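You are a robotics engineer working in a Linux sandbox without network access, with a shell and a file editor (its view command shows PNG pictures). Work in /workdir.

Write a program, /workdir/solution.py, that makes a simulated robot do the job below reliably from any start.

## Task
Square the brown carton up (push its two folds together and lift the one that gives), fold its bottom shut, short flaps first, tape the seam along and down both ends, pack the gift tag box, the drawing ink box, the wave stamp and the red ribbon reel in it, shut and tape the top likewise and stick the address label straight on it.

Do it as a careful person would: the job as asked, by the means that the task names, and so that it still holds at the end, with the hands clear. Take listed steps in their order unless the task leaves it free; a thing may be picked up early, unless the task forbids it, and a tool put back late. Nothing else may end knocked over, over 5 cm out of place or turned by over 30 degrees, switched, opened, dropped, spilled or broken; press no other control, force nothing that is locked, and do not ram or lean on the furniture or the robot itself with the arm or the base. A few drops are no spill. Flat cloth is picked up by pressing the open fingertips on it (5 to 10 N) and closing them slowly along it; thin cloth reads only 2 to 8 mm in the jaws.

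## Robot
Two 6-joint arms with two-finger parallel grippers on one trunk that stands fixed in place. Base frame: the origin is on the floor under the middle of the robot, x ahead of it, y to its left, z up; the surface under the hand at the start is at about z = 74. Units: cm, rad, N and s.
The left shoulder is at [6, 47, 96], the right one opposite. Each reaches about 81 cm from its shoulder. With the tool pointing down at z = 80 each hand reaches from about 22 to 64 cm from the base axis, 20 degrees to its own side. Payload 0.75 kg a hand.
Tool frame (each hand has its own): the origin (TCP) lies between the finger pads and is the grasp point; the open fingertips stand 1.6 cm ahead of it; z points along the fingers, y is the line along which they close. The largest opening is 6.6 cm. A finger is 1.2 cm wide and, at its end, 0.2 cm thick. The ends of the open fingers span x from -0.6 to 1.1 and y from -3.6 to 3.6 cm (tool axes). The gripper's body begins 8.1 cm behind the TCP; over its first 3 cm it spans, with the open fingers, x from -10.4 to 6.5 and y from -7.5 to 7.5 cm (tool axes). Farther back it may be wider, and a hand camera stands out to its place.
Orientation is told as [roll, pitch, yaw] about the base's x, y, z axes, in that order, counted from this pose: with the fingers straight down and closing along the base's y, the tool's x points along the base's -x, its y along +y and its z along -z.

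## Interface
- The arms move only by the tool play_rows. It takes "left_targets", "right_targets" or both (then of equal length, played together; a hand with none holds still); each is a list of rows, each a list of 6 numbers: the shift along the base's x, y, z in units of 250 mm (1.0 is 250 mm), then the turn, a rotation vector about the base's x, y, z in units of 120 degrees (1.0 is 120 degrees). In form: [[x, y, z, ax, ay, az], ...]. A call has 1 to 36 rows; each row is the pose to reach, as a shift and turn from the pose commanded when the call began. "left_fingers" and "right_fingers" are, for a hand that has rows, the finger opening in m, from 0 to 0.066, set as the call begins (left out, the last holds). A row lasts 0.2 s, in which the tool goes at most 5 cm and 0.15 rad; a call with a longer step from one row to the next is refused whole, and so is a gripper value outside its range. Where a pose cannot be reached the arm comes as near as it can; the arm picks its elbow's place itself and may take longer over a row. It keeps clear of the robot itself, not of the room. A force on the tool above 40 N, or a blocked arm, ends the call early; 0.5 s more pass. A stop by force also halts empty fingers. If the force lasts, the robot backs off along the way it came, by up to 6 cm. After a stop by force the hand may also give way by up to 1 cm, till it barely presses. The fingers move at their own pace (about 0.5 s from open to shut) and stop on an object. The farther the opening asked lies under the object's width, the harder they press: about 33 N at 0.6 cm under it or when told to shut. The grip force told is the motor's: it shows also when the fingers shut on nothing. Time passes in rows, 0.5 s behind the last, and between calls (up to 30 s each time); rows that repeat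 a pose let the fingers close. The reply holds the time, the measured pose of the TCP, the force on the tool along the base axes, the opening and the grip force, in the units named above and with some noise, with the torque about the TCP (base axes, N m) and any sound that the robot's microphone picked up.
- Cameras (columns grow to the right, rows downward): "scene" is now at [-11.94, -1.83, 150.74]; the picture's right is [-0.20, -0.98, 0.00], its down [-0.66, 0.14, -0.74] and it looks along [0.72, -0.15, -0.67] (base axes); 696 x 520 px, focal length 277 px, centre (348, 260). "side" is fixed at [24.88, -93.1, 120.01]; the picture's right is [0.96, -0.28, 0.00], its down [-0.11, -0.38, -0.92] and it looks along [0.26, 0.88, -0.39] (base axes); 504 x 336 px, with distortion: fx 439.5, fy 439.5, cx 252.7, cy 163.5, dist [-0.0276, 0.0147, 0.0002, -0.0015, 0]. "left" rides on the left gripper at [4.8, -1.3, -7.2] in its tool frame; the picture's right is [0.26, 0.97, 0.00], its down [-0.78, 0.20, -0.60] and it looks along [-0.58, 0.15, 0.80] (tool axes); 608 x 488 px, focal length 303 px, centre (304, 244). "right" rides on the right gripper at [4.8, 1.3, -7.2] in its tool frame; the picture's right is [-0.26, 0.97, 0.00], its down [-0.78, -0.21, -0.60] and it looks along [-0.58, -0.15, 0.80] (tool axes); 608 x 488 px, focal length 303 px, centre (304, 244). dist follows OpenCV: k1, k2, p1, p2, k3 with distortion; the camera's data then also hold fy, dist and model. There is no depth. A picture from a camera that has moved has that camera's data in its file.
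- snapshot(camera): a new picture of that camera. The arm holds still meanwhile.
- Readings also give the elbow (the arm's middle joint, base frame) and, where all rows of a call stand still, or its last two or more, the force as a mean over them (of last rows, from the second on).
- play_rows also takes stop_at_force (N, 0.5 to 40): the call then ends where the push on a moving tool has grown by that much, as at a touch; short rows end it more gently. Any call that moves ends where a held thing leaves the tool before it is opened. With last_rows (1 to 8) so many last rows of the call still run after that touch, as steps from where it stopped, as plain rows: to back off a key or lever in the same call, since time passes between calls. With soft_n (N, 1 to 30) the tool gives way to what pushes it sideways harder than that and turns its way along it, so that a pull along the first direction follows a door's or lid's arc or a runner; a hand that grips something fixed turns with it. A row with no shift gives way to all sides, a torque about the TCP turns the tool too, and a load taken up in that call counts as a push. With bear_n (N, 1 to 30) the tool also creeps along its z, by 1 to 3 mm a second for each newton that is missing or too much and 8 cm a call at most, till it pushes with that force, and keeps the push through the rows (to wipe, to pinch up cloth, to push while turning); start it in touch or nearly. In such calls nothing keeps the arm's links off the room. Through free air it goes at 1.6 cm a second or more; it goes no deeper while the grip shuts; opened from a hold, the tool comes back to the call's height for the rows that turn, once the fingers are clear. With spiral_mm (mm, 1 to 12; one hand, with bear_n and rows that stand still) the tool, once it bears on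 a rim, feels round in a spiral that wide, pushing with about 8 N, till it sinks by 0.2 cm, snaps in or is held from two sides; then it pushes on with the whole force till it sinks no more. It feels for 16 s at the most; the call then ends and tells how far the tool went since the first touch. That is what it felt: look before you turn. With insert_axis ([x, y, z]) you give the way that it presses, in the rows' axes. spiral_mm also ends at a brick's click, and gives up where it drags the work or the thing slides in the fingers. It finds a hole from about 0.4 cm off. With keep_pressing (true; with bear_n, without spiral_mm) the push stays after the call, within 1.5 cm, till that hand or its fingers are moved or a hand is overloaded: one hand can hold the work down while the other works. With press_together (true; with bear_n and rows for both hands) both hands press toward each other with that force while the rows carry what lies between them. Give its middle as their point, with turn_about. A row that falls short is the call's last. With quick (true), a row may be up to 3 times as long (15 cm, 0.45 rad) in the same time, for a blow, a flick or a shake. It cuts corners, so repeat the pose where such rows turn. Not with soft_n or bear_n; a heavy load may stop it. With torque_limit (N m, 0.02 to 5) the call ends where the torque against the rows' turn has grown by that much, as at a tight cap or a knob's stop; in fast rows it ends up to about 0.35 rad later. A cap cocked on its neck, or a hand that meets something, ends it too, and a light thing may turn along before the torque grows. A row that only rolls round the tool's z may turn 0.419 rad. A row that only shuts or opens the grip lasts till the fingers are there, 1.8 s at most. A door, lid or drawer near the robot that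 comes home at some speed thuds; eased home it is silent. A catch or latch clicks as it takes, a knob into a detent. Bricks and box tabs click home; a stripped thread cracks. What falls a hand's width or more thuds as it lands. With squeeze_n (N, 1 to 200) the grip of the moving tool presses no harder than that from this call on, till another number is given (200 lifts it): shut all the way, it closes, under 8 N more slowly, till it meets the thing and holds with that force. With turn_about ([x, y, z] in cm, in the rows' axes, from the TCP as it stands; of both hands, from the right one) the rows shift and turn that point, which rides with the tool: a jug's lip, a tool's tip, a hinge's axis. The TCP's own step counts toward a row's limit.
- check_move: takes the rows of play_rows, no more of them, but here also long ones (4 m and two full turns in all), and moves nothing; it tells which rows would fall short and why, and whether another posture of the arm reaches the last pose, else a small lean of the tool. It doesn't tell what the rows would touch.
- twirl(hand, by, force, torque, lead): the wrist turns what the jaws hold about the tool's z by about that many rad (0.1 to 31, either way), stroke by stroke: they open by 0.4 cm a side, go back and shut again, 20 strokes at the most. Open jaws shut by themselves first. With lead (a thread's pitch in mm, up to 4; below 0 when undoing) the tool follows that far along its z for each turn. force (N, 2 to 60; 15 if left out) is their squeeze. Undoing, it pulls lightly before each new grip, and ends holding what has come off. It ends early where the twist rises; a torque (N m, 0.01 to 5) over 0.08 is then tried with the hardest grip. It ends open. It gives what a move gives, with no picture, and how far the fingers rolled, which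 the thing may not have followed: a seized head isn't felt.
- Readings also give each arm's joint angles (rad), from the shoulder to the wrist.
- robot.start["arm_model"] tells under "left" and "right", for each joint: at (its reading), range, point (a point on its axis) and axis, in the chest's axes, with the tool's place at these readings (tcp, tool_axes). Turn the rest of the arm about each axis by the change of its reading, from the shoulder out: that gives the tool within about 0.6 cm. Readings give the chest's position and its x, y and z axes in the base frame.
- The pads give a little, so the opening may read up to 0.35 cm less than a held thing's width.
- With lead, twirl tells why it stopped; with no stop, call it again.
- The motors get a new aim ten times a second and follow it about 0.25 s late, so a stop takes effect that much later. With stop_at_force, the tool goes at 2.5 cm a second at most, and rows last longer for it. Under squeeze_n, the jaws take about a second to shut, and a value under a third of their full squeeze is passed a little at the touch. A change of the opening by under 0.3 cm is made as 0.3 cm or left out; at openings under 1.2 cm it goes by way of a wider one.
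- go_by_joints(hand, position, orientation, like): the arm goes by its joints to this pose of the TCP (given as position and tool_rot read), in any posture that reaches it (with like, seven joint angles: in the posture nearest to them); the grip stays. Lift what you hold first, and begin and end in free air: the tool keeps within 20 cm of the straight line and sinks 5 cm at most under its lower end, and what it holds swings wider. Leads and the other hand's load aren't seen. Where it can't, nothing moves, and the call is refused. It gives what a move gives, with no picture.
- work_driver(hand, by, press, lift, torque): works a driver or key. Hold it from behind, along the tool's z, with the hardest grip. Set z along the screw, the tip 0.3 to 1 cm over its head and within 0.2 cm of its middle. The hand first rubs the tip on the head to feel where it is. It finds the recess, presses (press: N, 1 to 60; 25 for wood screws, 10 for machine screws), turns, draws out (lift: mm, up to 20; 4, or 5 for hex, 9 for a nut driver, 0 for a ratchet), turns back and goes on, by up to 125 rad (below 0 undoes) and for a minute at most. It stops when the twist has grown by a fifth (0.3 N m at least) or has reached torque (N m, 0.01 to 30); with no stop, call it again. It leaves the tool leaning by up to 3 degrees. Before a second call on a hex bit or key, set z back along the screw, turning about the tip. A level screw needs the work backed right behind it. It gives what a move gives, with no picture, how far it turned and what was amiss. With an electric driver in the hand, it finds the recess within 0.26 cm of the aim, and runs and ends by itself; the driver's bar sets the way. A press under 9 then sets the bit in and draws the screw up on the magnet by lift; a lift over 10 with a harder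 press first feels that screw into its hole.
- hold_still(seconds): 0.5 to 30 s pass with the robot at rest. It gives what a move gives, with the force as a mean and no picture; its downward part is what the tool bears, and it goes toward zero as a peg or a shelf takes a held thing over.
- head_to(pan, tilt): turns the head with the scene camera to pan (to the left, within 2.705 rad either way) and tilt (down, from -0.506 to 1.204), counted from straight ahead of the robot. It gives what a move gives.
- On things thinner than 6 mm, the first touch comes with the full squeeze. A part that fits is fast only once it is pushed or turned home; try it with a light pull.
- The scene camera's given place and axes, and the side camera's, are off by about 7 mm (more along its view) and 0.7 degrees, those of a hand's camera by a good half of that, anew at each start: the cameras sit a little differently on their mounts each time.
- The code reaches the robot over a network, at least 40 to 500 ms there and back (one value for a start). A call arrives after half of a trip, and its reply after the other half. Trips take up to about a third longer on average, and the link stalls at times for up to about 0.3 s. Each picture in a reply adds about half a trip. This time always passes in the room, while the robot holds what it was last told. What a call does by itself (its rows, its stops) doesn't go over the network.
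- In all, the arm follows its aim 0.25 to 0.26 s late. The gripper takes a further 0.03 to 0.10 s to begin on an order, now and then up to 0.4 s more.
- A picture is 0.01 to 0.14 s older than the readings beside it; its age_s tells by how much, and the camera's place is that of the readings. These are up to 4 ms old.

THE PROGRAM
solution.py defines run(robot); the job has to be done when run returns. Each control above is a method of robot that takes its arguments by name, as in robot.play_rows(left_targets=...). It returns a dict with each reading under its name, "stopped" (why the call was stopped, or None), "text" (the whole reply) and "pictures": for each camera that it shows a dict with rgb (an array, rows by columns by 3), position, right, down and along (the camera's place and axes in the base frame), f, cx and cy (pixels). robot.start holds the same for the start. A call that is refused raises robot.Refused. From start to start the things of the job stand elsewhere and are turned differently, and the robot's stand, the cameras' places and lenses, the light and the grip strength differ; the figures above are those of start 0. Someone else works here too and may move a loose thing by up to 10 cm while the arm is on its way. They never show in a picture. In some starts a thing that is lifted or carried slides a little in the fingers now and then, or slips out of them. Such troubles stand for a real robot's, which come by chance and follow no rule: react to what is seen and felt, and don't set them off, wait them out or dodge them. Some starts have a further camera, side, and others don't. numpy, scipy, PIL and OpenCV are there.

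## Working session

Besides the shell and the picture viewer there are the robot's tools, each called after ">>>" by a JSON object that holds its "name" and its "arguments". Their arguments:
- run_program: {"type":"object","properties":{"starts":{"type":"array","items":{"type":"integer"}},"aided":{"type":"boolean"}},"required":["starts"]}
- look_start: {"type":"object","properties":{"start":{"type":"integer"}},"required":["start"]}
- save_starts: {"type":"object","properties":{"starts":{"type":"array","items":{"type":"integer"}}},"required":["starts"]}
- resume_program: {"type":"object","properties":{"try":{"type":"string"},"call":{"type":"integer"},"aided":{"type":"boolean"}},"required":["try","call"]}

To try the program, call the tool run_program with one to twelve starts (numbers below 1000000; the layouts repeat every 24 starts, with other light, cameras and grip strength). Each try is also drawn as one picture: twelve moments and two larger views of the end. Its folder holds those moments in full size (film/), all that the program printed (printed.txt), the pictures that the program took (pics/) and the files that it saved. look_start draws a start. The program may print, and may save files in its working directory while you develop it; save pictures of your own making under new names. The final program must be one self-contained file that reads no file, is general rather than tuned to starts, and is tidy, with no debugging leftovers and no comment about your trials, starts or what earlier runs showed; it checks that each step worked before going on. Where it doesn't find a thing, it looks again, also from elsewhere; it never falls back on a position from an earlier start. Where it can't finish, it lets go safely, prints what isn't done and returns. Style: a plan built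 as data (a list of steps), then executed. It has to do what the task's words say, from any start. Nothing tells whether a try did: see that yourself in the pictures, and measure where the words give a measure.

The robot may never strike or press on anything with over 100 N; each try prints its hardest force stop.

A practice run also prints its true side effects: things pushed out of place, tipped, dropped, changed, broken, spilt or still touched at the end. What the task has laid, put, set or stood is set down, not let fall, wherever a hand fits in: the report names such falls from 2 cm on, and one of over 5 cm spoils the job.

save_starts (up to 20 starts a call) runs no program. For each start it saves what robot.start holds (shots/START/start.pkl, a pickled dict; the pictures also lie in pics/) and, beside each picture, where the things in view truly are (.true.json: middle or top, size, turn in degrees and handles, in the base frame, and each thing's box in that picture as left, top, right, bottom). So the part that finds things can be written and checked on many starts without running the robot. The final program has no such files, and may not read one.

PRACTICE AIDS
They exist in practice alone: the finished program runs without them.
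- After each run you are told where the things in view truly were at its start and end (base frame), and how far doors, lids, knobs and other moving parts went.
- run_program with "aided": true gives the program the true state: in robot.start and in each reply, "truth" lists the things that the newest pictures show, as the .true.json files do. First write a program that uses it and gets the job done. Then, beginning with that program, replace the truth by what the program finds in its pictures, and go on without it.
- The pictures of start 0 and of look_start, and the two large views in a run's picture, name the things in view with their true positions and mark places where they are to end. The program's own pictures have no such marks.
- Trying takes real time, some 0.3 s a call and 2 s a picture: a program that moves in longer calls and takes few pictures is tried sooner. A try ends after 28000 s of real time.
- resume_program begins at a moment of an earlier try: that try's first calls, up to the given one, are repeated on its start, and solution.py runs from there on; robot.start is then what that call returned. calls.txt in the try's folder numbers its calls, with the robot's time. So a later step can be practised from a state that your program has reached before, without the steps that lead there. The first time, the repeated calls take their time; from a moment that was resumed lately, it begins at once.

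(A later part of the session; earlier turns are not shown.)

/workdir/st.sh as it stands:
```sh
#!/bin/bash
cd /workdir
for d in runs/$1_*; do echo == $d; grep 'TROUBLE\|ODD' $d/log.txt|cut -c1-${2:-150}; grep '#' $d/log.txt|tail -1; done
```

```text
truly, parts that move: brown carton back bottom flap turns from 90 (shut) to 0 (open) degrees: 0 at the start, -1.4 to 90.4 on the way, 90 at the end; brown carton front bottom flap turns from 90 (shut) to 0 (open) degrees: 0 at the start, -0.5 to 90.4 on the way, 90 at the end; brown carton left bottom flap turns from 90 (shut) to 0 (open) degrees: 0 at the start, 0 to 146.8 on the way, 89.7 at the end; brown carton back wall turns from 90 (shut) to 0 (open) degrees: 178 at the start, 45 to 178 on the way, 90.4 at the end; brown carton left wall turns from 90 (shut) to 0 (open) degrees: 2 at the start, 2 to 135 on the way, 89.6 at the end; brown carton back top flap turns from 90 (shut) to 0 (open) degrees: 0 at the start, -52.3 to 90.4 on the way, 89.9 at the end; brown carton front top flap turns from 90 (shut) to 0 (open) degrees: 0 at the start, -65.1 to 90.4 on the way, 90.3 at the end; brown carton left top flap turns from 90 (shut) to 0 (open) degrees: 0 at the start, 0 to 146.5 on the way, 90 at the end
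Trouble in "tape the bottom": the tape does not stick
Trouble in "slide the carton away from the label feeder": it found no way there; nothing moved
All steps are done.
pictures 216 last step: check the label with the hands clear 1108

start 17: the program ran to its end; ended at 1711 s after 1079 calls; force stops 0; side effects: none; picture: runs/094_start17/film.png
truly, at the start (base frame, cm): gift tag box middle [40.4, 1.4, 75.5], turned -178.0 degrees; brown carton inside top [47.2, -12.2, 81.3], turned -87.0 degrees; drawing ink box middle [38.9, 9.8, 76.7], turned -134.0 degrees; wave stamp middle [52.9, 5.8, 75.3], turned -27.0 degrees; red ribbon reel middle [52.4, 24.0, 75.2], turned 52.0 degrees; address label middle [65.5, 14.0, 81.5], turned -90.0 degrees; brown carton back bottom flap middle [43.9, -26.4, 75.1], turned to 0.0 degrees (shut 90.0, open 0.0); brown carton front bottom flap middle [43.1, -12.4, 74.2], turned to 0.0 degrees (shut 90.0, open 0.0); brown carton right bottom flap middle [44.4, -29.4, 74.4], turned to -0.0 degrees (shut 90.0, open 0.0); brown carton left bottom flap middle [43.3, -9.4, 74.8], turned to 0.0 degrees (shut 90.0, open 0.0); brown carton back wall middle [52.5, -25.9, 75.1], turned to 178.0 degrees (shut 90.0, open 0.0); brown carton right wall middle [52.7, -28.9, 74.4], turned to 2.0 degrees (shut 90.0, open 0.0); brown carton left wall middle [51.5, -8.9, 74.8], turned to 2.0 degrees (shut 90.0, open 0.0); brown carton back top flap middle [61.1, -25.4, 75.1], turned to 0.0 degrees (shut 90.0, open 0.0); brown carton front top flap middle [60.3, -11.4, 74.2], turned to 0.0 degrees (shut 90.0, open 0.0); brown carton left top flap middle [59.7, -8.4, 74.8], turned to 0.0 degrees (shut 90.0, open 0.0)
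truly, at the end (base frame, cm): brown carton middle [47.3, -10.1, 79.2], turned -29.0 degrees; gift tag box middle [37.6, -14.2, 76.2], turned -124.0 degrees; brown carton inside top [43.9, -16.3, 74.8], turned -29.0 degrees; drawing ink box middle [46.0, -12.4, 77.1], turned -121.0 degrees; wave stamp middle [48.1, -20.7, 76.1], turned 61.0 degrees; red ribbon reel middle [42.4, -18.8, 75.5], turned -143.0 degrees; address label middle [45.5, -14.5, 84.5], turned -119.0 degrees; blue tape gun middle [56.1, -44.2, 76.9], turned 15.0 degrees; brown carton back wall middle [40.6, -22.7, 79.2], turned to 91.2 degrees (shut 90.0, open 0.0); brown carton back top flap middle [42.3, -19.6, 84.3], turned to 89.8 degrees (shut 90.0, open 0.0); brown carton right top flap middle [49.7, -19.7, 83.9], turned to 90.0 degrees (shut 90.0, open 0.0); brown carton right wall middle [52.9, -21.3, 79.2], turned to 88.8 degrees (shut 90.0, open 0.0); brown carton left top flap middle [38.2, -13.1, 83.9], turned to 90.0 degrees (shut 90.0, open 0.0); brown carton back bottom flap middle [42.3, -19.6, 74.2], turned to 90.0 degrees (shut 90.0, open 0.0); brown carton front top flap middle [45.6, -13.2, 84.3], turned to 90.3 degrees (shut 90.0, open 0.0)
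truly, parts that move: brown carton back bottom flap turns from 90 (shut) to 0 (open) degrees: 0 at the start, -8.8 to 90.4 on the way, 90 at the end; brown carton front bottom flap turns from 90 (shut) to 0 (open) degrees: 0 at the start, -13.6 to 90.4 on the way, 90 at the end; brown carton right bottom flap turns from 90 (shut) to 0 (open) degrees: -0 at the start, -0 to 149.7 on the way, 89.7 at the end; brown carton left bottom flap turns from 90 (shut) to 0 (open) degrees: 0 at the start, 0 to 152.1 on the way, 89.7 at the end; brown carton back wall turns from 90 (shut) to 0 (open) degrees: 178 at the start, 45 to 178 on the way, 91.2 at the end; brown carton right wall turns from 90 (shut) to 0 (open) degrees: 2 at the start, 2 to 135 on the way, 88.8 at the end; brown carton left wall turns from 90 (shut) to 0 (open) degrees: 2 at the start, 2 to 135 on the way, 88.8 at the end; brown carton back top flap turns from 90 (shut) to 0 (open) degrees: 0 at the start, -66 to 90.4 on the way, 89.8 at the end
All steps are done.
pictures 198 last step: check the label with the hands clear 1079

start 97: the program ran to its end; ended at 1386 s after 977 calls; force stops 0; side effects: none; picture: runs/094_start97/film.png
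truly, at the start (base frame, cm): brown carton middle [50.2, -20.8, 74.2], turned -112.0 degrees; gift tag box middle [40.3, 7.9, 75.5], turned -90.0 degrees; brown carton inside top [46.1, -19.2, 81.3], turned -112.0 degrees; drawing ink box middle [45.8, -5.1, 76.7], turned -5.0 degrees; wave stamp middle [62.5, -5.3, 75.3], turned -18.0 degrees; red ribbon reel middle [49.1, 6.2, 75.2], turned 113.0 degrees; address label middle [62.4, 7.8, 81.5], turned -85.0 degrees; brown carton back bottom flap middle [37.1, -30.7, 75.1], turned to 0.0 degrees (shut 90.0, open 0.0); brown carton back wall middle [45.1, -33.9, 75.1], turned to 178.0 degrees (shut 90.0, open 0.0); brown carton front bottom flap middle [42.2, -17.7, 74.2], turned to 0.0 degrees (shut 90.0, open 0.0); brown carton left bottom flap middle [43.7, -15.0, 74.8], turned to 0.0 degrees (shut 90.0, open 0.0); brown carton left wall middle [51.3, -18.0, 74.8], turned to 2.0 degrees (shut 90.0, open 0.0); brown carton back top flap middle [53.1, -37.0, 75.1], turned to 0.0 degrees (shut 90.0, open 0.0); brown carton front top flap middle [58.3, -24.0, 74.2], turned to 0.0 degrees (shut 90.0, open 0.0); brown carton left top flap middle [59.0, -21.1, 74.8], turned to 0.0 degrees (shut 90.0, open 0.0); blue tape gun middle [55.4, -56.1, 76.9], turned 11.0 degrees
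truly, at the end (base frame, cm): brown carton middle [46.1, -9.7, 79.2], turned -28.0 degrees; gift tag box middle [37.1, -13.3, 76.2], turned 59.0 degrees; brown carton inside top [42.8, -16.1, 74.8], turned -28.0 degrees; drawing ink box middle [45.2, -12.3, 77.1], turned -30.0 degrees; wave stamp middle [47.2, -21.0, 76.1], turned -118.0 degrees; red ribbon reel middle [41.7, -18.5, 75.5], turned -53.0 degrees; address label middle [43.8, -13.9, 84.5], turned -118.0 degrees; blue tape gun middle [55.3, -56.2, 76.9], turned 11.0 degrees; brown carton back wall middle [39.4, -22.5, 79.2], turned to 90.5 degrees (shut 90.0, open 0.0); brown carton back top flap middle [41.1, -19.3, 84.3], turned to 90.0 degrees (shut 90.0, open 0.0); brown carton right top flap middle [48.6, -19.2, 83.9], turned to 90.0 degrees (shut 90.0, open 0.0); brown carton right wall middle [51.8, -20.9, 79.2], turned to 89.5 degrees (shut 90.0, open 0.0); brown carton left top flap middle [37.0, -13.0, 83.9], turned to 90.0 degrees (shut 90.0, open 0.0); brown carton back bottom flap middle [41.1, -19.3, 74.2], turned to 90.0 degrees (shut 90.0, open 0.0); brown carton front top flap middle [44.4, -12.9, 84.3], turned to 90.3 degrees (shut 90.0, open 0.0)
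truly, parts that move: brown carton back bottom flap turns from 90 (shut) to 0 (open) degrees: 0 at the start, -1.4 to 90.4 on the way, 90 at the end; brown carton back wall turns from 90 (shut) to 0 (open) degrees: 178 at the start, 45 to 178 on the way, 90.5 at the end; brown carton front bottom flap turns from 90 (shut) to 0 (open) degrees: 0 at the start, 0 to 90.4 on the way, 90 at the end; brown carton left bottom flap turns from 90 (shut) to 0 (open) degrees: 0 at the start, 0 to 150.9 on the way, 89.7 at the end; brown carton left wall turns from 90 (shut) to 0 (open) degrees: 2 at the start, 2 to 135 on the way, 89.5 at the end; brown carton back top flap turns from 90 (shut) to 0 (open) degrees: 0 at the start, -67.1 to 90.4 on the way, 90 at the end; brown carton front top flap turns from 90 (shut) to 0 (open) degrees: 0 at the start, -65.1 to 90.4 on the way, 90.3 at the end; brown carton left top flap turns from 90 (shut) to 0 (open) degrees: 0 at the start, 0 to 149.7 on the way, 90 at the end
All steps are done.
pictures 190 last step: check the label with the hands clear 977

start 99: the program ran to its end; ended at 1586 s after 951 calls; force stops 0; side effects: none; picture: runs/094_start99/film.png
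truly, at the start (base frame, cm): brown carton middle [44.0, -13.2, 74.2], turned -66.0 degrees; gift tag box middle [34.9, 10.6, 75.5], turned -77.0 degrees; brown carton inside top [39.9, -15.0, 81.3], turned -66.0 degrees; drawing ink box middle [36.0, 21.9, 76.7], turned 27.0 degrees; wave stamp middle [53.1, 9.3, 75.3], turned -143.0 degrees; red ribbon reel middle [55.3, 19.8, 75.2], turned -104.0 degrees; address label middle [64.1, 14.3, 81.5], turned -85.0 degrees; brown carton left bottom flap middle [35.2, -13.8, 74.8], turned to 0.0 degrees (shut 90.0, open 0.0); brown carton front bottom flap middle [36.1, -16.7, 74.2], turned to 0.0 degrees (shut 90.0, open 0.0); brown carton left wall middle [42.8, -10.5, 74.8], turned to 2.0 degrees (shut 90.0, open 0.0); brown carton back bottom flap middle [41.7, -29.5, 75.1], turned to 0.0 degrees (shut 90.0, open 0.0); brown carton left top flap middle [50.3, -7.1, 74.8], turned to 0.0 degrees (shut 90.0, open 0.0); brown carton front top flap middle [51.9, -9.7, 74.2], turned to 0.0 degrees (shut 90.0, open 0.0); brown carton back wall middle [49.6, -26.0, 75.1], turned to 178.0 degrees (shut 90.0, open 0.0); brown carton right bottom flap middle [43.3, -32.1, 74.4], turned to -0.0 degrees (shut 90.0, open 0.0); brown carton right wall middle [50.8, -28.8, 74.4], turned to 2.0 degrees (shut 90.0, open 0.0)
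truly, at the end (base frame, cm): gift tag box middle [36.6, -89.6, 75.5], turned 125.0 degrees; brown carton inside top [39.8, -14.9, 90.6], turned -3.0 degrees; drawing ink box middle [36.7, -77.5, 76.7], turned -135.0 degrees; wave stamp middle [48.6, -76.9, 75.3], turned -35.0 degrees; red ribbon reel middle [48.4, -88.5, 75.2], turned 137.0 degrees; address label middle [64.1, 14.3, 81.5], turned -85.0 degrees; blue tape gun middle [50.5, -61.2, 76.9], turned -1.0 degrees; brown carton front bottom flap middle [39.6, -18.5, 91.2], turned to 89.7 degrees (shut 90.0, open 0.0); brown carton left bottom flap middle [33.2, -14.6, 90.8], turned to 90.3 degrees (shut 90.0, open 0.0); brown carton back wall middle [40.4, -7.7, 86.1], turned to 90.8 degrees (shut 90.0, open 0.0); brown carton front top flap middle [39.4, -22.0, 77.5], turned to 1.2 degrees (shut 90.0, open 0.0); brown carton right bottom flap middle [46.5, -15.3, 90.8], turned to 89.7 degrees (shut 90.0, open 0.0); brown carton back bottom flap middle [40.1, -11.3, 91.3], turned to 89.3 degrees (shut 90.0, open 0.0); brown carton left wall middle [29.7, -14.3, 86.1], turned to 89.2 degrees (shut 90.0, open 0.0); brown carton right wall middle [50.0, -15.5, 86.1], turned to 89.2 degrees (shut 90.0, open 0.0); brown carton back top flap middle [40.4, -7.7, 77.5], turned to -1.2 degrees (shut 90.0, open 0.0)
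truly, parts that move: brown carton left bottom flap turns from 90 (shut) to 0 (open) degrees: 0 at the start, 0 to 157.7 on the way, 90.3 at the end; brown carton front bottom flap turns from 90 (shut) to 0 (open) degrees: 0 at the start, -1.2 to 90.4 on the way, 89.7 at the end; brown carton left wall turns from 90 (shut) to 0 (open) degrees: 2 at the start, 2 to 135 on the way, 89.2 at the end; brown carton back bottom flap turns from 90 (shut) to 0 (open) degrees: 0 at the start, -1.4 to 90.6 on the way, 89.3 at the end; brown carton left top flap turns from 90 (shut) to 0 (open) degrees: 0 at the start, 0 to 0 on the way, 0 at the end; brown carton front top flap turns from 90 (shut) to 0 (open) degrees: 0 at the start, -0.7 to 5.8 on the way, 1.2 at the end; brown carton back wall turns from 90 (shut) to 0 (open) degrees: 178 at the start, 45 to 178 on the way, 90.8 at the end; brown carton right bottom flap turns from 90 (shut) to 0 (open) degrees: -0 at the start, -0 to 156.5 on the way, 89.7 at the end
Trouble in "tape the bottom": the tape does not stick
Trouble in "turn the carton over": the carton has not turned over
Trouble in "turn the carton over": the carton does not come into place
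Trouble in "turn the carton over": the carton does not come into place
Trouble in "turn the carton over": the carton slips between the hands
Not done: turn the carton over; spread its long flaps; pack the gift tag box; pack the drawing ink box; pack t
pictures 151 last step: turn the carton over 951

start 101: the program ran to its end; ended at 1602 s after 1095 calls; force stops 0; side effects: none; picture: runs/094_start101/film.png
truly, at the start (base frame, cm): brown carton middle [53.0, -14.0, 74.2], turned -90.0 degrees; gift tag box middle [40.3, 1.5, 75.5], turned 177.0 degrees; brown carton inside top [48.5, -14.0, 81.3], turned -90.0 degrees; drawing ink box middle [41.3, 17.5, 76.7], turned 27.0 degrees; wave stamp middle [52.2, 1.8, 75.3], turned -128.0 degrees; red ribbon reel middle [53.4, 12.2, 75.2], turned 11.0 degrees; address label middle [65.5, 9.0, 81.5], turned -90.0 degrees; brown carton left bottom flap middle [44.8, -11.0, 74.8], turned to 0.0 degrees (shut 90.0, open 0.0); brown carton front bottom flap middle [44.4, -14.0, 74.2], turned to 0.0 degrees (shut 90.0, open 0.0); brown carton back bottom flap middle [44.4, -28.0, 75.1], turned to 0.0 degrees (shut 90.0, open 0.0); brown carton right bottom flap middle [44.8, -31.0, 74.4], turned to -0.0 degrees (shut 90.0, open 0.0); brown carton left wall middle [53.0, -11.0, 74.8], turned to 2.0 degrees (shut 90.0, open 0.0); label feeder middle [68.1, 9.0, 77.7], turned -90.0 degrees; brown carton back wall middle [53.0, -28.0, 75.1], turned to 178.0 degrees (shut 90.0, open 0.0); brown carton right wall middle [53.0, -31.0, 74.4], turned to 2.0 degrees (shut 90.0, open 0.0); brown carton left top flap middle [61.2, -11.0, 74.8], turned to 0.0 degrees (shut 90.0, open 0.0)
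truly, at the end (base frame, cm): brown carton middle [47.4, -9.6, 79.2], turned -28.0 degrees; gift tag box middle [37.6, -12.9, 76.2], turned 64.0 degrees; brown carton inside top [44.0, -15.9, 74.8], turned -28.0 degrees; drawing ink box middle [45.7, -12.3, 77.1], turned 60.0 degrees; wave stamp middle [47.8, -20.8, 76.1], turned 59.0 degrees; red ribbon reel middle [42.2, -18.5, 75.5], turned 147.0 degrees; address label middle [45.7, -13.9, 84.5], turned -117.0 degrees; blue tape gun middle [56.6, -49.4, 76.9], turned 10.0 degrees; brown carton back wall middle [40.7, -22.3, 79.2], turned to 90.6 degrees (shut 90.0, open 0.0); brown carton back top flap middle [42.4, -19.1, 84.3], turned to 90.0 degrees (shut 90.0, open 0.0); brown carton right top flap middle [49.9, -19.1, 83.9], turned to 90.0 degrees (shut 90.0, open 0.0); brown carton right wall middle [53.0, -20.7, 79.2], turned to 89.4 degrees (shut 90.0, open 0.0); brown carton left top flap middle [38.2, -12.8, 83.9], turned to 90.0 degrees (shut 90.0, open 0.0); brown carton back bottom flap middle [42.4, -19.1, 74.2], turned to 90.0 degrees (shut 90.0, open 0.0); brown carton front top flap middle [45.7, -12.7, 84.3], turned to 90.3 degrees (shut 90.0, open 0.0)
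truly, parts that move: brown carton left bottom flap turns from 90 (shut) to 0 (open) degrees: 0 at the start, 0 to 155.8 on the way, 89.7 at the end; brown carton front bottom flap turns from 90 (shut) to 0 (open) degrees: 0 at the start, 0 to 90.6 on the way, 90 at the end; brown carton back bottom flap turns from 90 (shut) to 0 (open) degrees: 0 at the start, -1.4 to 90.5 on the way, 90 at the end; brown carton right bottom flap turns from 90 (shut) to 0 (open) degrees: -0 at the start, -0 to 153.8 on the way, 89.7 at the end; brown carton left wall turns from 90 (shut) to 0 (open) degrees: 2 at the start, 2 to 135 on the way, 89.4 at the end; brown carton back wall turns from 90 (shut) to 0 (open) degrees: 178 at the start, 45 to 178 on the way, 90.6 at the end; brown carton right wall turns from 90 (shut) to 0 (open) degrees: 2 at the start, 2 to 135 on the way, 89.4 at the end; brown carton left top flap turns from 90 (shut) to 0 (open) degrees: 0 at the start, 0 to 149.9 on the way, 90 at the end
Trouble in "tape the bottom": the tape does not stick
All steps are done.
pictures 216 last step: check the label with the hands clear 1095

start 96: the program ran to its end; ended at 1622 s after 994 calls; force stops 0; side effects: none; picture: runs/094_start96/film.png
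truly, at the start (base frame, cm): brown carton middle [45.8, -16.4, 74.2], turned -102.0 degrees; gift tag box middle [37.2, 4.9, 75.5], turned -83.0 degrees; brown carton inside top [41.5, -15.5, 81.3], turned -102.0 degrees; drawing ink box middle [35.5, 14.3, 76.7], turned -104.0 degrees; wave stamp middle [50.5, 0.3, 75.3], turned -180.0 degrees; red ribbon reel middle [46.4, 13.0, 75.2], turned 10.0 degrees; address label middle [63.5, 6.5, 81.5], turned -89.0 degrees; brown carton front bottom flap middle [37.4, -14.6, 74.2], turned to 0.0 degrees (shut 90.0, open 0.0); brown carton left bottom flap middle [38.4, -11.8, 74.8], turned to 0.0 degrees (shut 90.0, open 0.0); brown carton back bottom flap middle [34.5, -28.3, 75.1], turned to 0.0 degrees (shut 90.0, open 0.0); brown carton left wall middle [46.4, -13.5, 74.8], turned to 2.0 degrees (shut 90.0, open 0.0); brown carton back wall middle [43.0, -30.1, 75.1], turned to 178.0 degrees (shut 90.0, open 0.0); brown carton right bottom flap middle [34.3, -31.4, 74.4], turned to -0.0 degrees (shut 90.0, open 0.0); brown carton right wall middle [42.3, -33.1, 74.4], turned to 2.0 degrees (shut 90.0, open 0.0); brown carton left top flap middle [54.5, -15.1, 74.8], turned to 0.0 degrees (shut 90.0, open 0.0); brown carton front top flap middle [54.3, -18.2, 74.2], turned to 0.0 degrees (shut 90.0, open 0.0)
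truly, at the end (base frame, cm): brown carton middle [46.0, -10.1, 79.2], turned -30.0 degrees; gift tag box middle [36.3, -13.2, 76.2], turned 62.0 degrees; brown carton inside top [42.4, -16.3, 74.8], turned -30.0 degrees; drawing ink box middle [44.6, -12.2, 77.1], turned -119.0 degrees; wave stamp middle [46.4, -20.5, 76.1], turned 60.0 degrees; red ribbon reel middle [40.7, -18.8, 75.7], turned -168.0 degrees; address label middle [44.6, -14.0, 84.5], turned -120.0 degrees; blue tape gun middle [55.8, -51.7, 76.9], turned 8.0 degrees; brown carton back top flap middle [41.0, -19.7, 84.3], turned to 89.8 degrees (shut 90.0, open 0.0); brown carton back wall middle [39.2, -22.8, 79.2], turned to 91.9 degrees (shut 90.0, open 0.0); brown carton right top flap middle [48.3, -19.8, 83.9], turned to 90.0 degrees (shut 90.0, open 0.0); brown carton right wall middle [51.4, -21.5, 79.2], turned to 88.1 degrees (shut 90.0, open 0.0); brown carton left top flap middle [36.9, -13.0, 83.9], turned to 90.0 degrees (shut 90.0, open 0.0); brown carton back bottom flap middle [41.0, -19.7, 74.2], turned to 90.0 degrees (shut 90.0, open 0.0); brown carton front top flap middle [44.2, -13.2, 84.3], turned to 90.3 degrees (shut 90.0, open 0.0)
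truly, parts that move: brown carton front bottom flap turns from 90 (shut) to 0 (open) degrees: 0 at the start, -0.3 to 90.4 on the way, 90 at the end; brown carton left bottom flap turns from 90 (shut) to 0 (open) degrees: 0 at the start, 0 to 150.6 on the way, 89.7 at the end; brown carton back bottom flap turns from 90 (shut) to 0 (open) degrees: 0 at the start, -1.4 to 90.5 on the way, 90 at the end; brown carton left wall turns from 90 (shut) to 0 (open) degrees: 2 at the start, 2 to 135 on the way, 88.1 at the end; brown carton back wall turns from 90 (shut) to 0 (open) degrees: 178 at the start, 45 to 178 on the way, 91.9 at the end; brown carton right bottom flap turns from 90 (shut) to 0 (open) degrees: -0 at the start, -0 to 154.8 on the way, 89.7 at the end; brown carton right wall turns from 90 (shut) to 0 (open) degrees: 2 at the start, 2 to 135 on the way, 88.1 at the end; brown carton left top flap turns from 90 (shut) to 0 (open) degrees: 0 at the start, 0 to 149.9 on the way, 90 at the end
Trouble in "take the address label": the label is not to be seen from the hand
All steps are done.
pictures 193 last step: check the label with the hands clear 994

start 7: the program ran to its end; ended at 1560 s after 1001 calls; force stops 0; side effects: none; picture: runs/094_start7/film.png
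truly, at the start (base frame, cm): brown carton middle [48.0, -14.0, 74.2], turned -90.0 degrees; gift tag box middle [39.5, 2.1, 75.5], turned -118.0 degrees; brown carton inside top [43.5, -14.0, 81.3], turned -90.0 degrees; drawing ink box middle [33.8, 16.5, 76.7], turned 167.0 degrees; wave stamp middle [50.3, 2.7, 75.3], turned 9.0 degrees; red ribbon reel middle [52.0, 18.0, 75.2], turned 92.0 degrees; address label middle [60.5, 9.0, 81.5], turned -90.0 degrees; brown carton left bottom flap middle [39.8, -11.0, 74.8], turned to 0.0 degrees (shut 90.0, open 0.0); brown carton front bottom flap middle [39.4, -14.0, 74.2], turned to 0.0 degrees (shut 90.0, open 0.0); brown carton back bottom flap middle [39.4, -28.0, 75.1], turned to 0.0 degrees (shut 90.0, open 0.0); brown carton left wall middle [48.0, -11.0, 74.8], turned to 2.0 degrees (shut 90.0, open 0.0); brown carton right bottom flap middle [39.8, -31.0, 74.4], turned to -0.0 degrees (shut 90.0, open 0.0); brown carton back wall middle [48.0, -28.0, 75.1], turned to 178.0 degrees (shut 90.0, open 0.0); brown carton right wall middle [48.0, -31.0, 74.4], turned to 2.0 degrees (shut 90.0, open 0.0); brown carton left top flap middle [56.2, -11.0, 74.8], turned to 0.0 degrees (shut 90.0, open 0.0); brown carton front top flap middle [56.6, -14.0, 74.2], turned to 0.0 degrees (shut 90.0, open 0.0)
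truly, at the end (base frame, cm): brown carton middle [46.0, -10.0, 79.2], turned -30.0 degrees; gift tag box middle [35.8, -13.7, 76.2], turned 60.0 degrees; brown carton inside top [42.4, -16.2, 74.8], turned -30.0 degrees; drawing ink box middle [44.2, -12.8, 77.1], turned 149.0 degrees; wave stamp middle [45.1, -20.9, 76.1], turned 60.0 degrees; red ribbon reel middle [40.7, -18.7, 75.5], turned -129.0 degrees; address label middle [43.7, -14.1, 84.5], turned -120.0 degrees; blue tape gun middle [51.3, -49.3, 76.9], turned 9.0 degrees; brown carton back top flap middle [40.9, -19.6, 84.3], turned to 89.9 degrees (shut 90.0, open 0.0); brown carton back wall middle [39.1, -22.7, 79.2], turned to 91.8 degrees (shut 90.0, open 0.0); brown carton right top flap middle [48.2, -19.8, 83.9], turned to 90.0 degrees (shut 90.0, open 0.0); brown carton right wall middle [51.3, -21.5, 79.2], turned to 88.2 degrees (shut 90.0, open 0.0); brown carton left top flap middle [36.9, -12.9, 83.9], turned to 90.0 degrees (shut 90.0, open 0.0); brown carton back bottom flap middle [40.9, -19.6, 74.2], turned to 90.0 degrees (shut 90.0, open 0.0); brown carton front top flap middle [44.2, -13.1, 84.3], turned to 90.3 degrees (shut 90.0, open 0.0)
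truly, parts that move: brown carton left bottom flap turns from 90 (shut) to 0 (open) degrees: 0 at the start, 0 to 153.1 on the way, 89.7 at the end; brown carton front bottom flap turns from 90 (shut) to 0 (open) degrees: 0 at the start, -2.1 to 90.4 on the way, 90 at the end; brown carton back bottom flap turns from 90 (shut) to 0 (open) degrees: 0 at the start, -1.4 to 90.4 on the way, 90 at the end; brown carton left wall turns from 90 (shut) to 0 (open) degrees: 2 at the start, 2 to 135 on the way, 88.2 at the end; brown carton right bottom flap turns from 90 (shut) to 0 (open) degrees: -0 at the start, -0 to 155.7 on the way, 89.7 at the end; brown carton back wall turns from 90 (shut) to 0 (open) degrees: 178 at the start, 45 to 178 on the way, 91.8 at the end; brown carton right wall turns from 90 (shut) to 0 (open) degrees: 2 at the start, 2 to 135 on the way, 88.2 at the end; brown carton left top flap turns from 90 (shut) to 0 (open) degrees: 0 at the start, 0 to 150.1 on the way, 90 at the end
All steps are done.
pictures 197 last step: check the label with the hands clear 1001

start 12: the program ran to its end; ended at 488 s after 311 calls; force stops 0; side effects: none; picture: runs/094_start12/film.png
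truly, at the start (base frame, cm): brown carton middle [51.1, -13.1, 74.2], turned -98.0 degrees; gift tag box middle [33.9, 15.4, 75.5], turned 96.0 degrees; brown carton inside top [46.7, -12.4, 81.3], turned -98.0 degrees; drawing ink box middle [41.6, 10.5, 76.7], turned 5.0 degrees; wave stamp middle [51.7, 4.8, 75.3], turned -90.0 degrees; red ribbon reel middle [49.3, 17.2, 75.2], turned -8.0 degrees; address label middle [60.3, 10.1, 81.5], turned -84.0 degrees; brown carton back bottom flap middle [40.6, -25.7, 75.1], turned to 0.0 degrees (shut 90.0, open 0.0); brown carton front bottom flap middle [42.5, -11.8, 74.2], turned to 0.0 degrees (shut 90.0, open 0.0); brown carton right bottom flap middle [40.5, -28.7, 74.4], turned to -0.0 degrees (shut 90.0, open 0.0); brown carton left bottom flap middle [43.3, -8.9, 74.8], turned to 0.0 degrees (shut 90.0, open 0.0); brown carton back wall middle [49.1, -26.9, 75.1], turned to 178.0 degrees (shut 90.0, open 0.0); brown carton right wall middle [48.7, -29.9, 74.4], turned to 2.0 degrees (shut 90.0, open 0.0); brown carton left wall middle [51.5, -10.1, 74.8], turned to 2.0 degrees (shut 90.0, open 0.0); brown carton back top flap middle [57.7, -28.1, 75.1], turned to 0.0 degrees (shut 90.0, open 0.0); brown carton front top flap middle [59.6, -14.3, 74.2], turned to 0.0 degrees (shut 90.0, open 0.0)
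truly, at the end (base frame, cm): brown carton middle [51.1, -13.1, 74.2], turned -98.0 degrees; gift tag box middle [33.9, 15.4, 75.5], turned 96.0 degrees; brown carton inside top [46.7, -12.4, 81.3], turned -98.0 degrees; drawing ink box middle [37.5, -89.6, 76.7], turned -180.0 degrees; wave stamp middle [51.7, 4.8, 75.3], turned -90.0 degrees; red ribbon reel middle [49.3, 17.2, 75.2], turned -8.0 degrees; address label middle [60.3, 10.1, 81.5], turned -84.0 degrees; blue tape gun middle [50.8, -61.1, 76.9], turned 0.0 degrees; brown carton right bottom flap middle [40.5, -28.7, 74.4], turned to -0.0 degrees (shut 90.0, open 0.0); brown carton back bottom flap middle [40.6, -25.7, 75.1], turned to 0.0 degrees (shut 90.0, open 0.0); brown carton right wall middle [48.7, -29.9, 74.4], turned to 2.0 degrees (shut 90.0, open 0.0); brown carton back wall middle [49.1, -26.9, 75.1], turned to 178.0 degrees (shut 90.0, open 0.0); brown carton back top flap middle [57.7, -28.1, 75.1], turned to 0.0 degrees (shut 90.0, open 0.0); label feeder middle [62.9, 10.4, 77.7], turned -84.0 degrees
truly, parts that move: brown carton back bottom flap turns from 90 (shut) to 0 (open) degrees: 0 at the start, 0 to 0 on the way, 0 at the end; brown carton front bottom flap turns from 90 (shut) to 0 (open) degrees: 0 at the start, 0 to 0 on the way, 0 at the end; brown carton right bottom flap turns from 90 (shut) to 0 (open) degrees: -0 at the start, -0 to -0 on the way, -0 at the end; brown carton left bottom flap turns from 90 (shut) to 0 (open) degrees: 0 at the start, 0 to 0 on the way, 0 at the end; brown carton back wall turns from 90 (shut) to 0 (open) degrees: 178 at the start, 178 to 178 on the way, 178 at the end; brown carton right wall turns from 90 (shut) to 0 (open) degrees: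 2 at the start, 2 to 2 on the way, 2 at the end; brown carton left wall turns from 90 (shut) to 0 (open) degrees: 2 at the start, 2 to 2 on the way, 2 at the end; brown carton back top flap turns from 90 (shut) to 0 (open) degrees: 0 at the start, 0 to 0 on the way, 0 at the end
Trouble in "move the near goods aside": the gift tag box does not stay where it is seen
Trouble in "move the near goods aside": the gift tag box does not stay where it is seen
Trouble in "move the near goods aside": the gift tag box does not stay where it is seen
Trouble in "move the near goods aside": the gift tag box does not stay where it is seen
Not done: move the near goods aside; lay the flat carton out; move the other goods aside; square the carton up
pictures 93 last step: move the near goods aside 311

start 9: the program ran to its end; ended at 1543 s after 1010 calls; force stops 0; side effects: none; picture: runs/094_start9/film.png
truly, at the start (base frame, cm): brown carton middle [48.0, -14.0, 74.2], turned -90.0 degrees; gift tag box middle [38.0, 5.5, 75.5], turned -86.0 degrees; brown carton inside top [43.5, -14.0, 81.3], turned -90.0 degrees; drawing ink box middle [36.0, 16.8, 76.7], turned -38.0 degrees; wave stamp middle [50.5, 2.0, 75.3], turned 99.0 degrees; red ribbon reel middle [48.4, 10.6, 75.2], turned 56.0 degrees; address label middle [60.5, 9.0, 81.5], turned -90.0 degrees; brown carton back bottom flap middle [39.4, -28.0, 75.1], turned to 0.0 degrees (shut 90.0, open 0.0); brown carton back wall middle [48.0, -28.0, 75.1], turned to 178.0 degrees (shut 90.0, open 0.0); brown carton back top flap middle [56.6, -28.0, 75.1], turned to 0.0 degrees (shut 90.0, open 0.0); brown carton front bottom flap middle [39.4, -14.0, 74.2], turned to 0.0 degrees (shut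 90.0, open 0.0); brown carton left bottom flap middle [39.8, -11.0, 74.8], turned to 0.0 degrees (shut 90.0, open 0.0); brown carton left wall middle [48.0, -11.0, 74.8], turned to 2.0 degrees (shut 90.0, open 0.0); brown carton front top flap middle [56.6, -14.0, 74.2], turned to 0.0 degrees (shut 90.0, open 0.0); brown carton left top flap middle [56.2, -11.0, 74.8], turned to 0.0 degrees (shut 90.0, open 0.0); blue tape gun middle [51.4, -49.3, 76.9], turned 5.0 degrees
truly, at the end (base frame, cm): brown carton middle [46.4, -10.0, 79.2], turned -30.0 degrees; gift tag box middle [36.7, -13.5, 76.2], turned 62.0 degrees; brown carton inside top [42.8, -16.2, 74.8], turned -30.0 degrees; drawing ink box middle [44.6, -12.6, 77.1], turned -29.0 degrees; wave stamp middle [45.7, -20.9, 76.1], turned -121.0 degrees; red ribbon reel middle [41.3, -18.7, 75.6], turned -165.0 degrees; address label middle [44.8, -14.2, 84.5], turned -119.0 degrees; blue tape gun middle [52.3, -49.2, 76.9], turned 10.0 degrees; brown carton back wall middle [39.6, -22.6, 79.2], turned to 91.5 degrees (shut 90.0, open 0.0); brown carton back top flap middle [41.3, -19.5, 84.3], turned to 89.8 degrees (shut 90.0, open 0.0); brown carton right top flap middle [48.7, -19.6, 83.9], turned to 90.0 degrees (shut 90.0, open 0.0); brown carton right wall middle [51.8, -21.3, 79.2], turned to 88.5 degrees (shut 90.0, open 0.0); brown carton left top flap middle [37.3, -12.9, 83.9], turned to 90.0 degrees (shut 90.0, open 0.0); brown carton back bottom flap middle [41.3, -19.5, 74.2], turned to 90.0 degrees (shut 90.0, open 0.0); brown carton front top flap middle [44.6, -13.1, 84.3], turned to 90.3 degrees (shut 90.0, open 0.0)
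truly, parts that move: brown carton back bottom flap turns from 90 (shut) to 0 (open) degrees: 0 at the start, -1.4 to 90.4 on the way, 90 at the end; brown carton back wall turns from 90 (shut) to 0 (open) degrees: 178 at the start, 45 to 178 on the way, 91.5 at the end; brown carton back top flap turns from 90 (shut) to 0 (open) degrees: 0 at the start, -64.2 to 90.4 on the way, 89.8 at the end; brown carton front bottom flap turns from 90 (shut) to 0 (open) degrees: 0 at the start, 0 to 90.4 on the way, 90 at the end; brown carton left bottom flap turns from 90 (shut) to 0 (open) degrees: 0 at the start, 0 to 148.9 on the way, 89.7 at the end; brown carton left wall turns from 90 (shut) to 0 (open) degrees: 2 at the start, 2 to 135 on the way, 88.5 at the end; brown carton front top flap turns from 90 (shut) to 0 (open) degrees: 0 at the start, -65.5 to 90.4 on the way, 90.3 at the end; brown carton left top flap turns from 90 (shut) to 0 (open) degrees: 0 at the start, 0 to 149.9 on the way, 90 at the end
All steps are done.
pictures 190 last step: check the label with the hands clear 1010

start 11: the program ran to its end; ended at 1968 s after 1043 calls; force stops 0; side effects: none; picture: runs/094_start11/film.png
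truly, at the start (base frame, cm): brown carton middle [45.2, -12.1, 74.2], turned -89.0 degrees; gift tag box middle [38.0, 5.5, 75.5], turned -86.0 degrees; brown carton inside top [40.8, -12.2, 81.3], turned -89.0 degrees; drawing ink box middle [35.9, 14.9, 76.7], turned -153.0 degrees; wave stamp middle [48.6, 5.9, 75.3], turned 8.0 degrees; red ribbon reel middle [45.7, 13.6, 75.2], turned 172.0 degrees; address label middle [60.5, 9.0, 81.5], turned -90.0 degrees; brown carton back wall middle [45.4, -26.1, 75.1], turned to 178.0 degrees (shut 90.0, open 0.0); brown carton back bottom flap middle [36.8, -26.2, 75.1], turned to 0.0 degrees (shut 90.0, open 0.0); brown carton right wall middle [45.4, -29.2, 74.4], turned to 2.0 degrees (shut 90.0, open 0.0); brown carton right bottom flap middle [37.2, -29.2, 74.4], turned to -0.0 degrees (shut 90.0, open 0.0); brown carton back top flap middle [54.0, -26.0, 75.1], turned to 0.0 degrees (shut 90.0, open 0.0); brown carton right top flap middle [53.7, -29.0, 74.4], turned to -0.0 degrees (shut 90.0, open 0.0); brown carton front bottom flap middle [36.6, -12.2, 74.2], turned to 0.0 degrees (shut 90.0, open 0.0); brown carton left wall middle [45.2, -9.1, 74.8], turned to 2.0 degrees (shut 90.0, open 0.0); brown carton left bottom flap middle [36.9, -9.2, 74.8], turned to 0.0 degrees (shut 90.0, open 0.0)
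truly, at the end (base frame, cm): brown carton middle [45.6, -10.0, 79.2], turned -29.0 degrees; gift tag box middle [36.3, -13.7, 76.2], turned 59.0 degrees; brown carton inside top [42.2, -16.3, 74.8], turned -29.0 degrees; drawing ink box middle [44.5, -12.7, 77.1], turned 152.0 degrees; wave stamp middle [46.1, -21.1, 76.1], turned 61.0 degrees; red ribbon reel middle [41.0, -18.8, 75.5], turned -4.0 degrees; address label middle [43.9, -14.5, 84.6], turned -116.0 degrees; blue tape gun middle [51.2, -49.5, 76.9], turned 10.0 degrees; brown carton back wall middle [39.2, -22.8, 79.2], turned to 92.1 degrees (shut 90.0, open 0.0); brown carton back top flap middle [40.9, -19.7, 84.3], turned to 89.8 degrees (shut 90.0, open 0.0); brown carton right top flap middle [48.1, -19.7, 83.8], turned to 91.5 degrees (shut 90.0, open 0.0); brown carton right wall middle [51.3, -21.3, 79.2], turned to 87.9 degrees (shut 90.0, open 0.0); brown carton left top flap middle [36.7, -13.1, 83.9], turned to 90.0 degrees (shut 90.0, open 0.0); brown carton back bottom flap middle [40.9, -19.7, 74.2], turned to 90.0 degrees (shut 90.0, open 0.0); brown carton front top flap middle [43.9, -13.1, 84.3], turned to 90.3 degrees (shut 90.0, open 0.0)
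truly, parts that move: brown carton back wall turns from 90 (shut) to 0 (open) degrees: 178 at the start, 45 to 178 on the way, 92.1 at the end; brown carton back bottom flap turns from 90 (shut) to 0 (open) degrees: 0 at the start, -1.4 to 90.4 on the way, 90 at the end; brown carton right wall turns from 90 (shut) to 0 (open) degrees: 2 at the start, 2 to 135 on the way, 87.9 at the end; brown carton right bottom flap turns from 90 (shut) to 0 (open) degrees: -0 at the start, -0 to 152.4 on the way, 89.7 at the end; brown carton back top flap turns from 90 (shut) to 0 (open) degrees: 0 at the start, -67.1 to 90.4 on the way, 89.8 at the end; brown carton right top flap turns from 90 (shut) to 0 (open) degrees: -0 at the start, -5.2 to 155 on the way, 91.5 at the end; brown carton front bottom flap turns from 90 (shut) to 0 (open) degrees: 0 at the start, -1 to 90.4 on the way, 90 at the end; brown carton left wall turns from 90 (shut) to 0 (open) degrees: 2 at the start, 2 to 135 on the way, 87.9 at the end
Trouble in "slide the carton away from the label feeder": it found no way there; nothing moved
All steps are done.
pictures 195 last step: check the label with the hands clear 1042
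```

```bash
cd /workdir; ./st.sh 094 200; echo; grep -v ' part ' runs/094_start12/log.txt | cut -c1-220 | head -50
```

```text
== runs/094_start101
649 TROUBLE in tape the bottom : the tape does not stick ['tape_seam:2191', 'start_tape:2123']
1590 #1090 check the label with the hands clear
== runs/094_start11
1788 TROUBLE in slide the carton away from the label feeder : it found no way there; nothing moved ['slide_box:2293', 'slide:2280', 'take_sides:2261', 'travel:477', 'by_joints:440', 'call:2654', 'call
1952 #1037 check the label with the hands clear
== runs/094_start12
190 TROUBLE in move the near goods aside : the gift tag box does not stay where it is seen ['move_aside:1366', 'move_one:1352', 'pick:1232']
286 TROUBLE in move the near goods aside : the gift tag box does not stay where it is seen ['move_aside:1366', 'move_one:1352', 'pick:1232']
382 TROUBLE in move the near goods aside : the gift tag box does not stay where it is seen ['move_aside:1366', 'move_one:1352', 'pick:1232']
476 TROUBLE in move the near goods aside : the gift tag box does not stay where it is seen ['move_aside:1366', 'move_one:1352', 'pick:1232']
66 #51 move the tape gun aside
== runs/094_start17
1698 #1074 check the label with the hands clear
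== runs/094_start18
553 TROUBLE in tape the bottom : stopped in row 9 (right hand): the held thing left the tool; the commanded pose is now the measured one ['tape_seam:2188', 'travel:481', 'play:317']
579 TROUBLE in tape the bottom : stopped in row 4 (right hand): the force on the tool passed its limit at 43 N (the readings are from after the stop); the commanded pose is now the me ['tape_seam:2185
593 TROUBLE in tape the bottom : stopped in row 4 (right hand): the force on the tool passed its limit at 40 N (the readings are from after the stop); the commanded pose is now the me ['tape_seam:2185
696 TROUBLE in tape the bottom : the tape does not stick ['tape_seam:2191', 'start_tape:2123']
533 #366 fold the far long bottom flap
== runs/094_start21
655 TROUBLE in tape the bottom : the tape does not stick ['tape_seam:2191', 'start_tape:2123']
1433 TROUBLE in slide the carton away from the label feeder : it found no way there; nothing moved ['slide_box:2290', 'find_box:1697', 'park:924', 'travel:477', 'by_joints:440', 'call:2654', 'call:67'
1540 #1103 check the label with the hands clear
== runs/094_start4
1461 #1006 check the label with the hands clear
== runs/094_start7
1547 #996 check the label with the hands clear
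== runs/094_start9
1530 #1005 check the label with the hands clear
== runs/094_start96
1494 TROUBLE in take the address label : the label is not to be seen from the hand ['take_label:2456']
1609 #989 check the label with the hands clear
== runs/094_start97
1375 #972 check the label with the hands clear
== runs/094_start99
728 TROUBLE in tape the bottom : the tape does not stick ['tape_seam:2191', 'start_tape:2123']
1016 TROUBLE in turn the carton over : the carton has not turned over ['turn_over:2340']
1160 TROUBLE in turn the carton over : the carton does not come into place ['turn_over:2330', 'lift_box:2312', 'slide_box:2294']
1318 TROUBLE in turn the carton over : the carton does not come into place ['turn_over:2330', 'lift_box:2312', 'slide_box:2294']
1572 TROUBLE in turn the carton over : the carton slips between the hands ['turn_over:2330', 'lift_box:2324']
924 #588 check the bottom tape

45 calib [0.6 -0.6 1.1 -1.1 -3.1 4.9] [-1.2 0.4 -0.5 1.9 0.3 -2.1] [99, 95, 72, 74, 81, 98, 75, 78, 80, 75, 99]
45 #36 find the things and calibrate the arms
49 gun (15, 0) [45.1 -50.8 7.1] [44.5 -51.1 7.]
66 #51 move the tape gun aside
72 drawing ink box right 96 42 0 moved [0.3 -0.5] -1 z -0.4 err [0.9 -0.2]
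77 drawing ink box right 95 42 0 moved [0.2 -0.5] 0 z -0.3 err [0.8 -0.2]
88 width 4.1
113 gift tag box right 98 42 0 moved [0.2 2.3] -3 z -0.4 err [0.8 2.7]
118 lies gift tag box 0 [(83, 80), (0, 0), (24, 88)]
118 lost gift tag box False
125 search gift tag box (0, [35.0, 16.0, 99.0], 100, 68) (1, [34.0, 16.0, 95.0], 83, 73)
131 gift tag box right 99 42 0 moved [0. 2.3] -4 z -0.4 err [0.7 2.7]
136 lies gift tag box 0 [(93, 83), (47, 78), (22, 89)]
136 lost gift tag box False
143 search gift tag box (0, [35.0, 16.0, 99.0], 100, 68) (1, [34.0, 16.0, 95.0], 83, 73)
149 gift tag box right 99 42 0 moved [0.2 2.3] -4 z -0.4 err [0.9 2.7]
154 lies gift tag box 0 [(85, 79), (0, 0), (15, 94)]
154 lost gift tag box False
162 search gift tag box (0, [35.0, 16.0, 99.0], 100, 68) (1, [34.0, 16.0, 95.0], 82, 73)
167 gift tag box right 99 42 0 moved [0. 2.4] -4 z -0.5 err [0.7 2.8]
172 lies gift tag box 0 [(95, 87), (0, 0), (0, 94)]
172 lost gift tag box False
180 search gift tag box (0, [35.0, 16.0, 99.0], 100, 68) (1, [34.0, 16.0, 95.0], 83, 73)
185 gift tag box right 99 42 0 moved [0.1 2.3] -4 z -0.4 err [0.8 2.7]
190 lies gift tag box 0 [(100, 86), (0, 0), (22, 88)]
190 lost gift tag box False
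190 TROUBLE in move the near goods aside : the gift tag box does not stay where it is seen ['move_aside:1366', 'move_one:1352', 'pick:1232']
203 search gift tag box (0, [35.0, 16.0, 99.0], 100, 69) (1, [34.0, 16.0, 95.0], 83, 73)
208 gift tag box right 99 42 0 moved [0.1 2.3] -4 z -0.4 err [0.7 2.7]
213 lies gift tag box 0 [(97, 85), (0, 0), (15, 78)]
213 lost gift tag box False
221 search gift tag box (0, [35.0, 16.0, 99.0], 100, 69) (1, [34.0, 16.0, 95.0], 83, 73)
226 gift tag box right 99 42 0 moved [0. 2.3] -4 z -0.4 err [0.7 2.7]
232 lies gift tag box 0 [(66, 90), (0, 0), (25, 88)]
232 lost gift tag box False
239 search gift tag box (0, [35.0, 16.0, 99.0], 100, 68) (1, [34.0, 16.0, 95.0], 83, 73)
244 gift tag box right 99 42 0 moved [0. 2.5] -4 z -0.4 err [0.7 2.8]
250 lies gift tag box 0 [(96, 86), (0, 0), (0, 0)]
250 lost gift tag box False
257 search gift tag box (0, [35.0, 16.0, 99.0], 100, 68) (1, [34.0, 16.0, 95.0], 83, 73)
263 gift tag box right 99 42 0 moved [0.1 2.3] -4 z -0.4 err [0.8 2.7]
268 lies gift tag box 0 [(91, 91), (0, 0), (0, 95)]
268 lost gift tag box False
275 search gift tag box (0, [35.0, 16.0, 98.0], 100, 68) (1, [34.0, 16.0, 95.0], 83, 73)
281 gift tag box right 98 42 0 moved [0.1 2.4] -3 z -0.4 err [0.8 2.7]
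286 lies gift tag box 0 [(89, 83), (0, 0), (23, 89)]
286 lost gift tag box False
286 TROUBLE in move the near goods aside : the gift tag box does not stay where it is seen ['move_aside:1366', 'move_one:1352', 'pick:1232']
298 search gift tag box (0, [35.0, 16.0, 99.0], 100, 68) (1, [34.0, 16.0, 95.0], 83, 73)
304 gift tag box right 99 42 0 moved [0. 2.4] -4 z -0.4 err [0.7 2.8]
```

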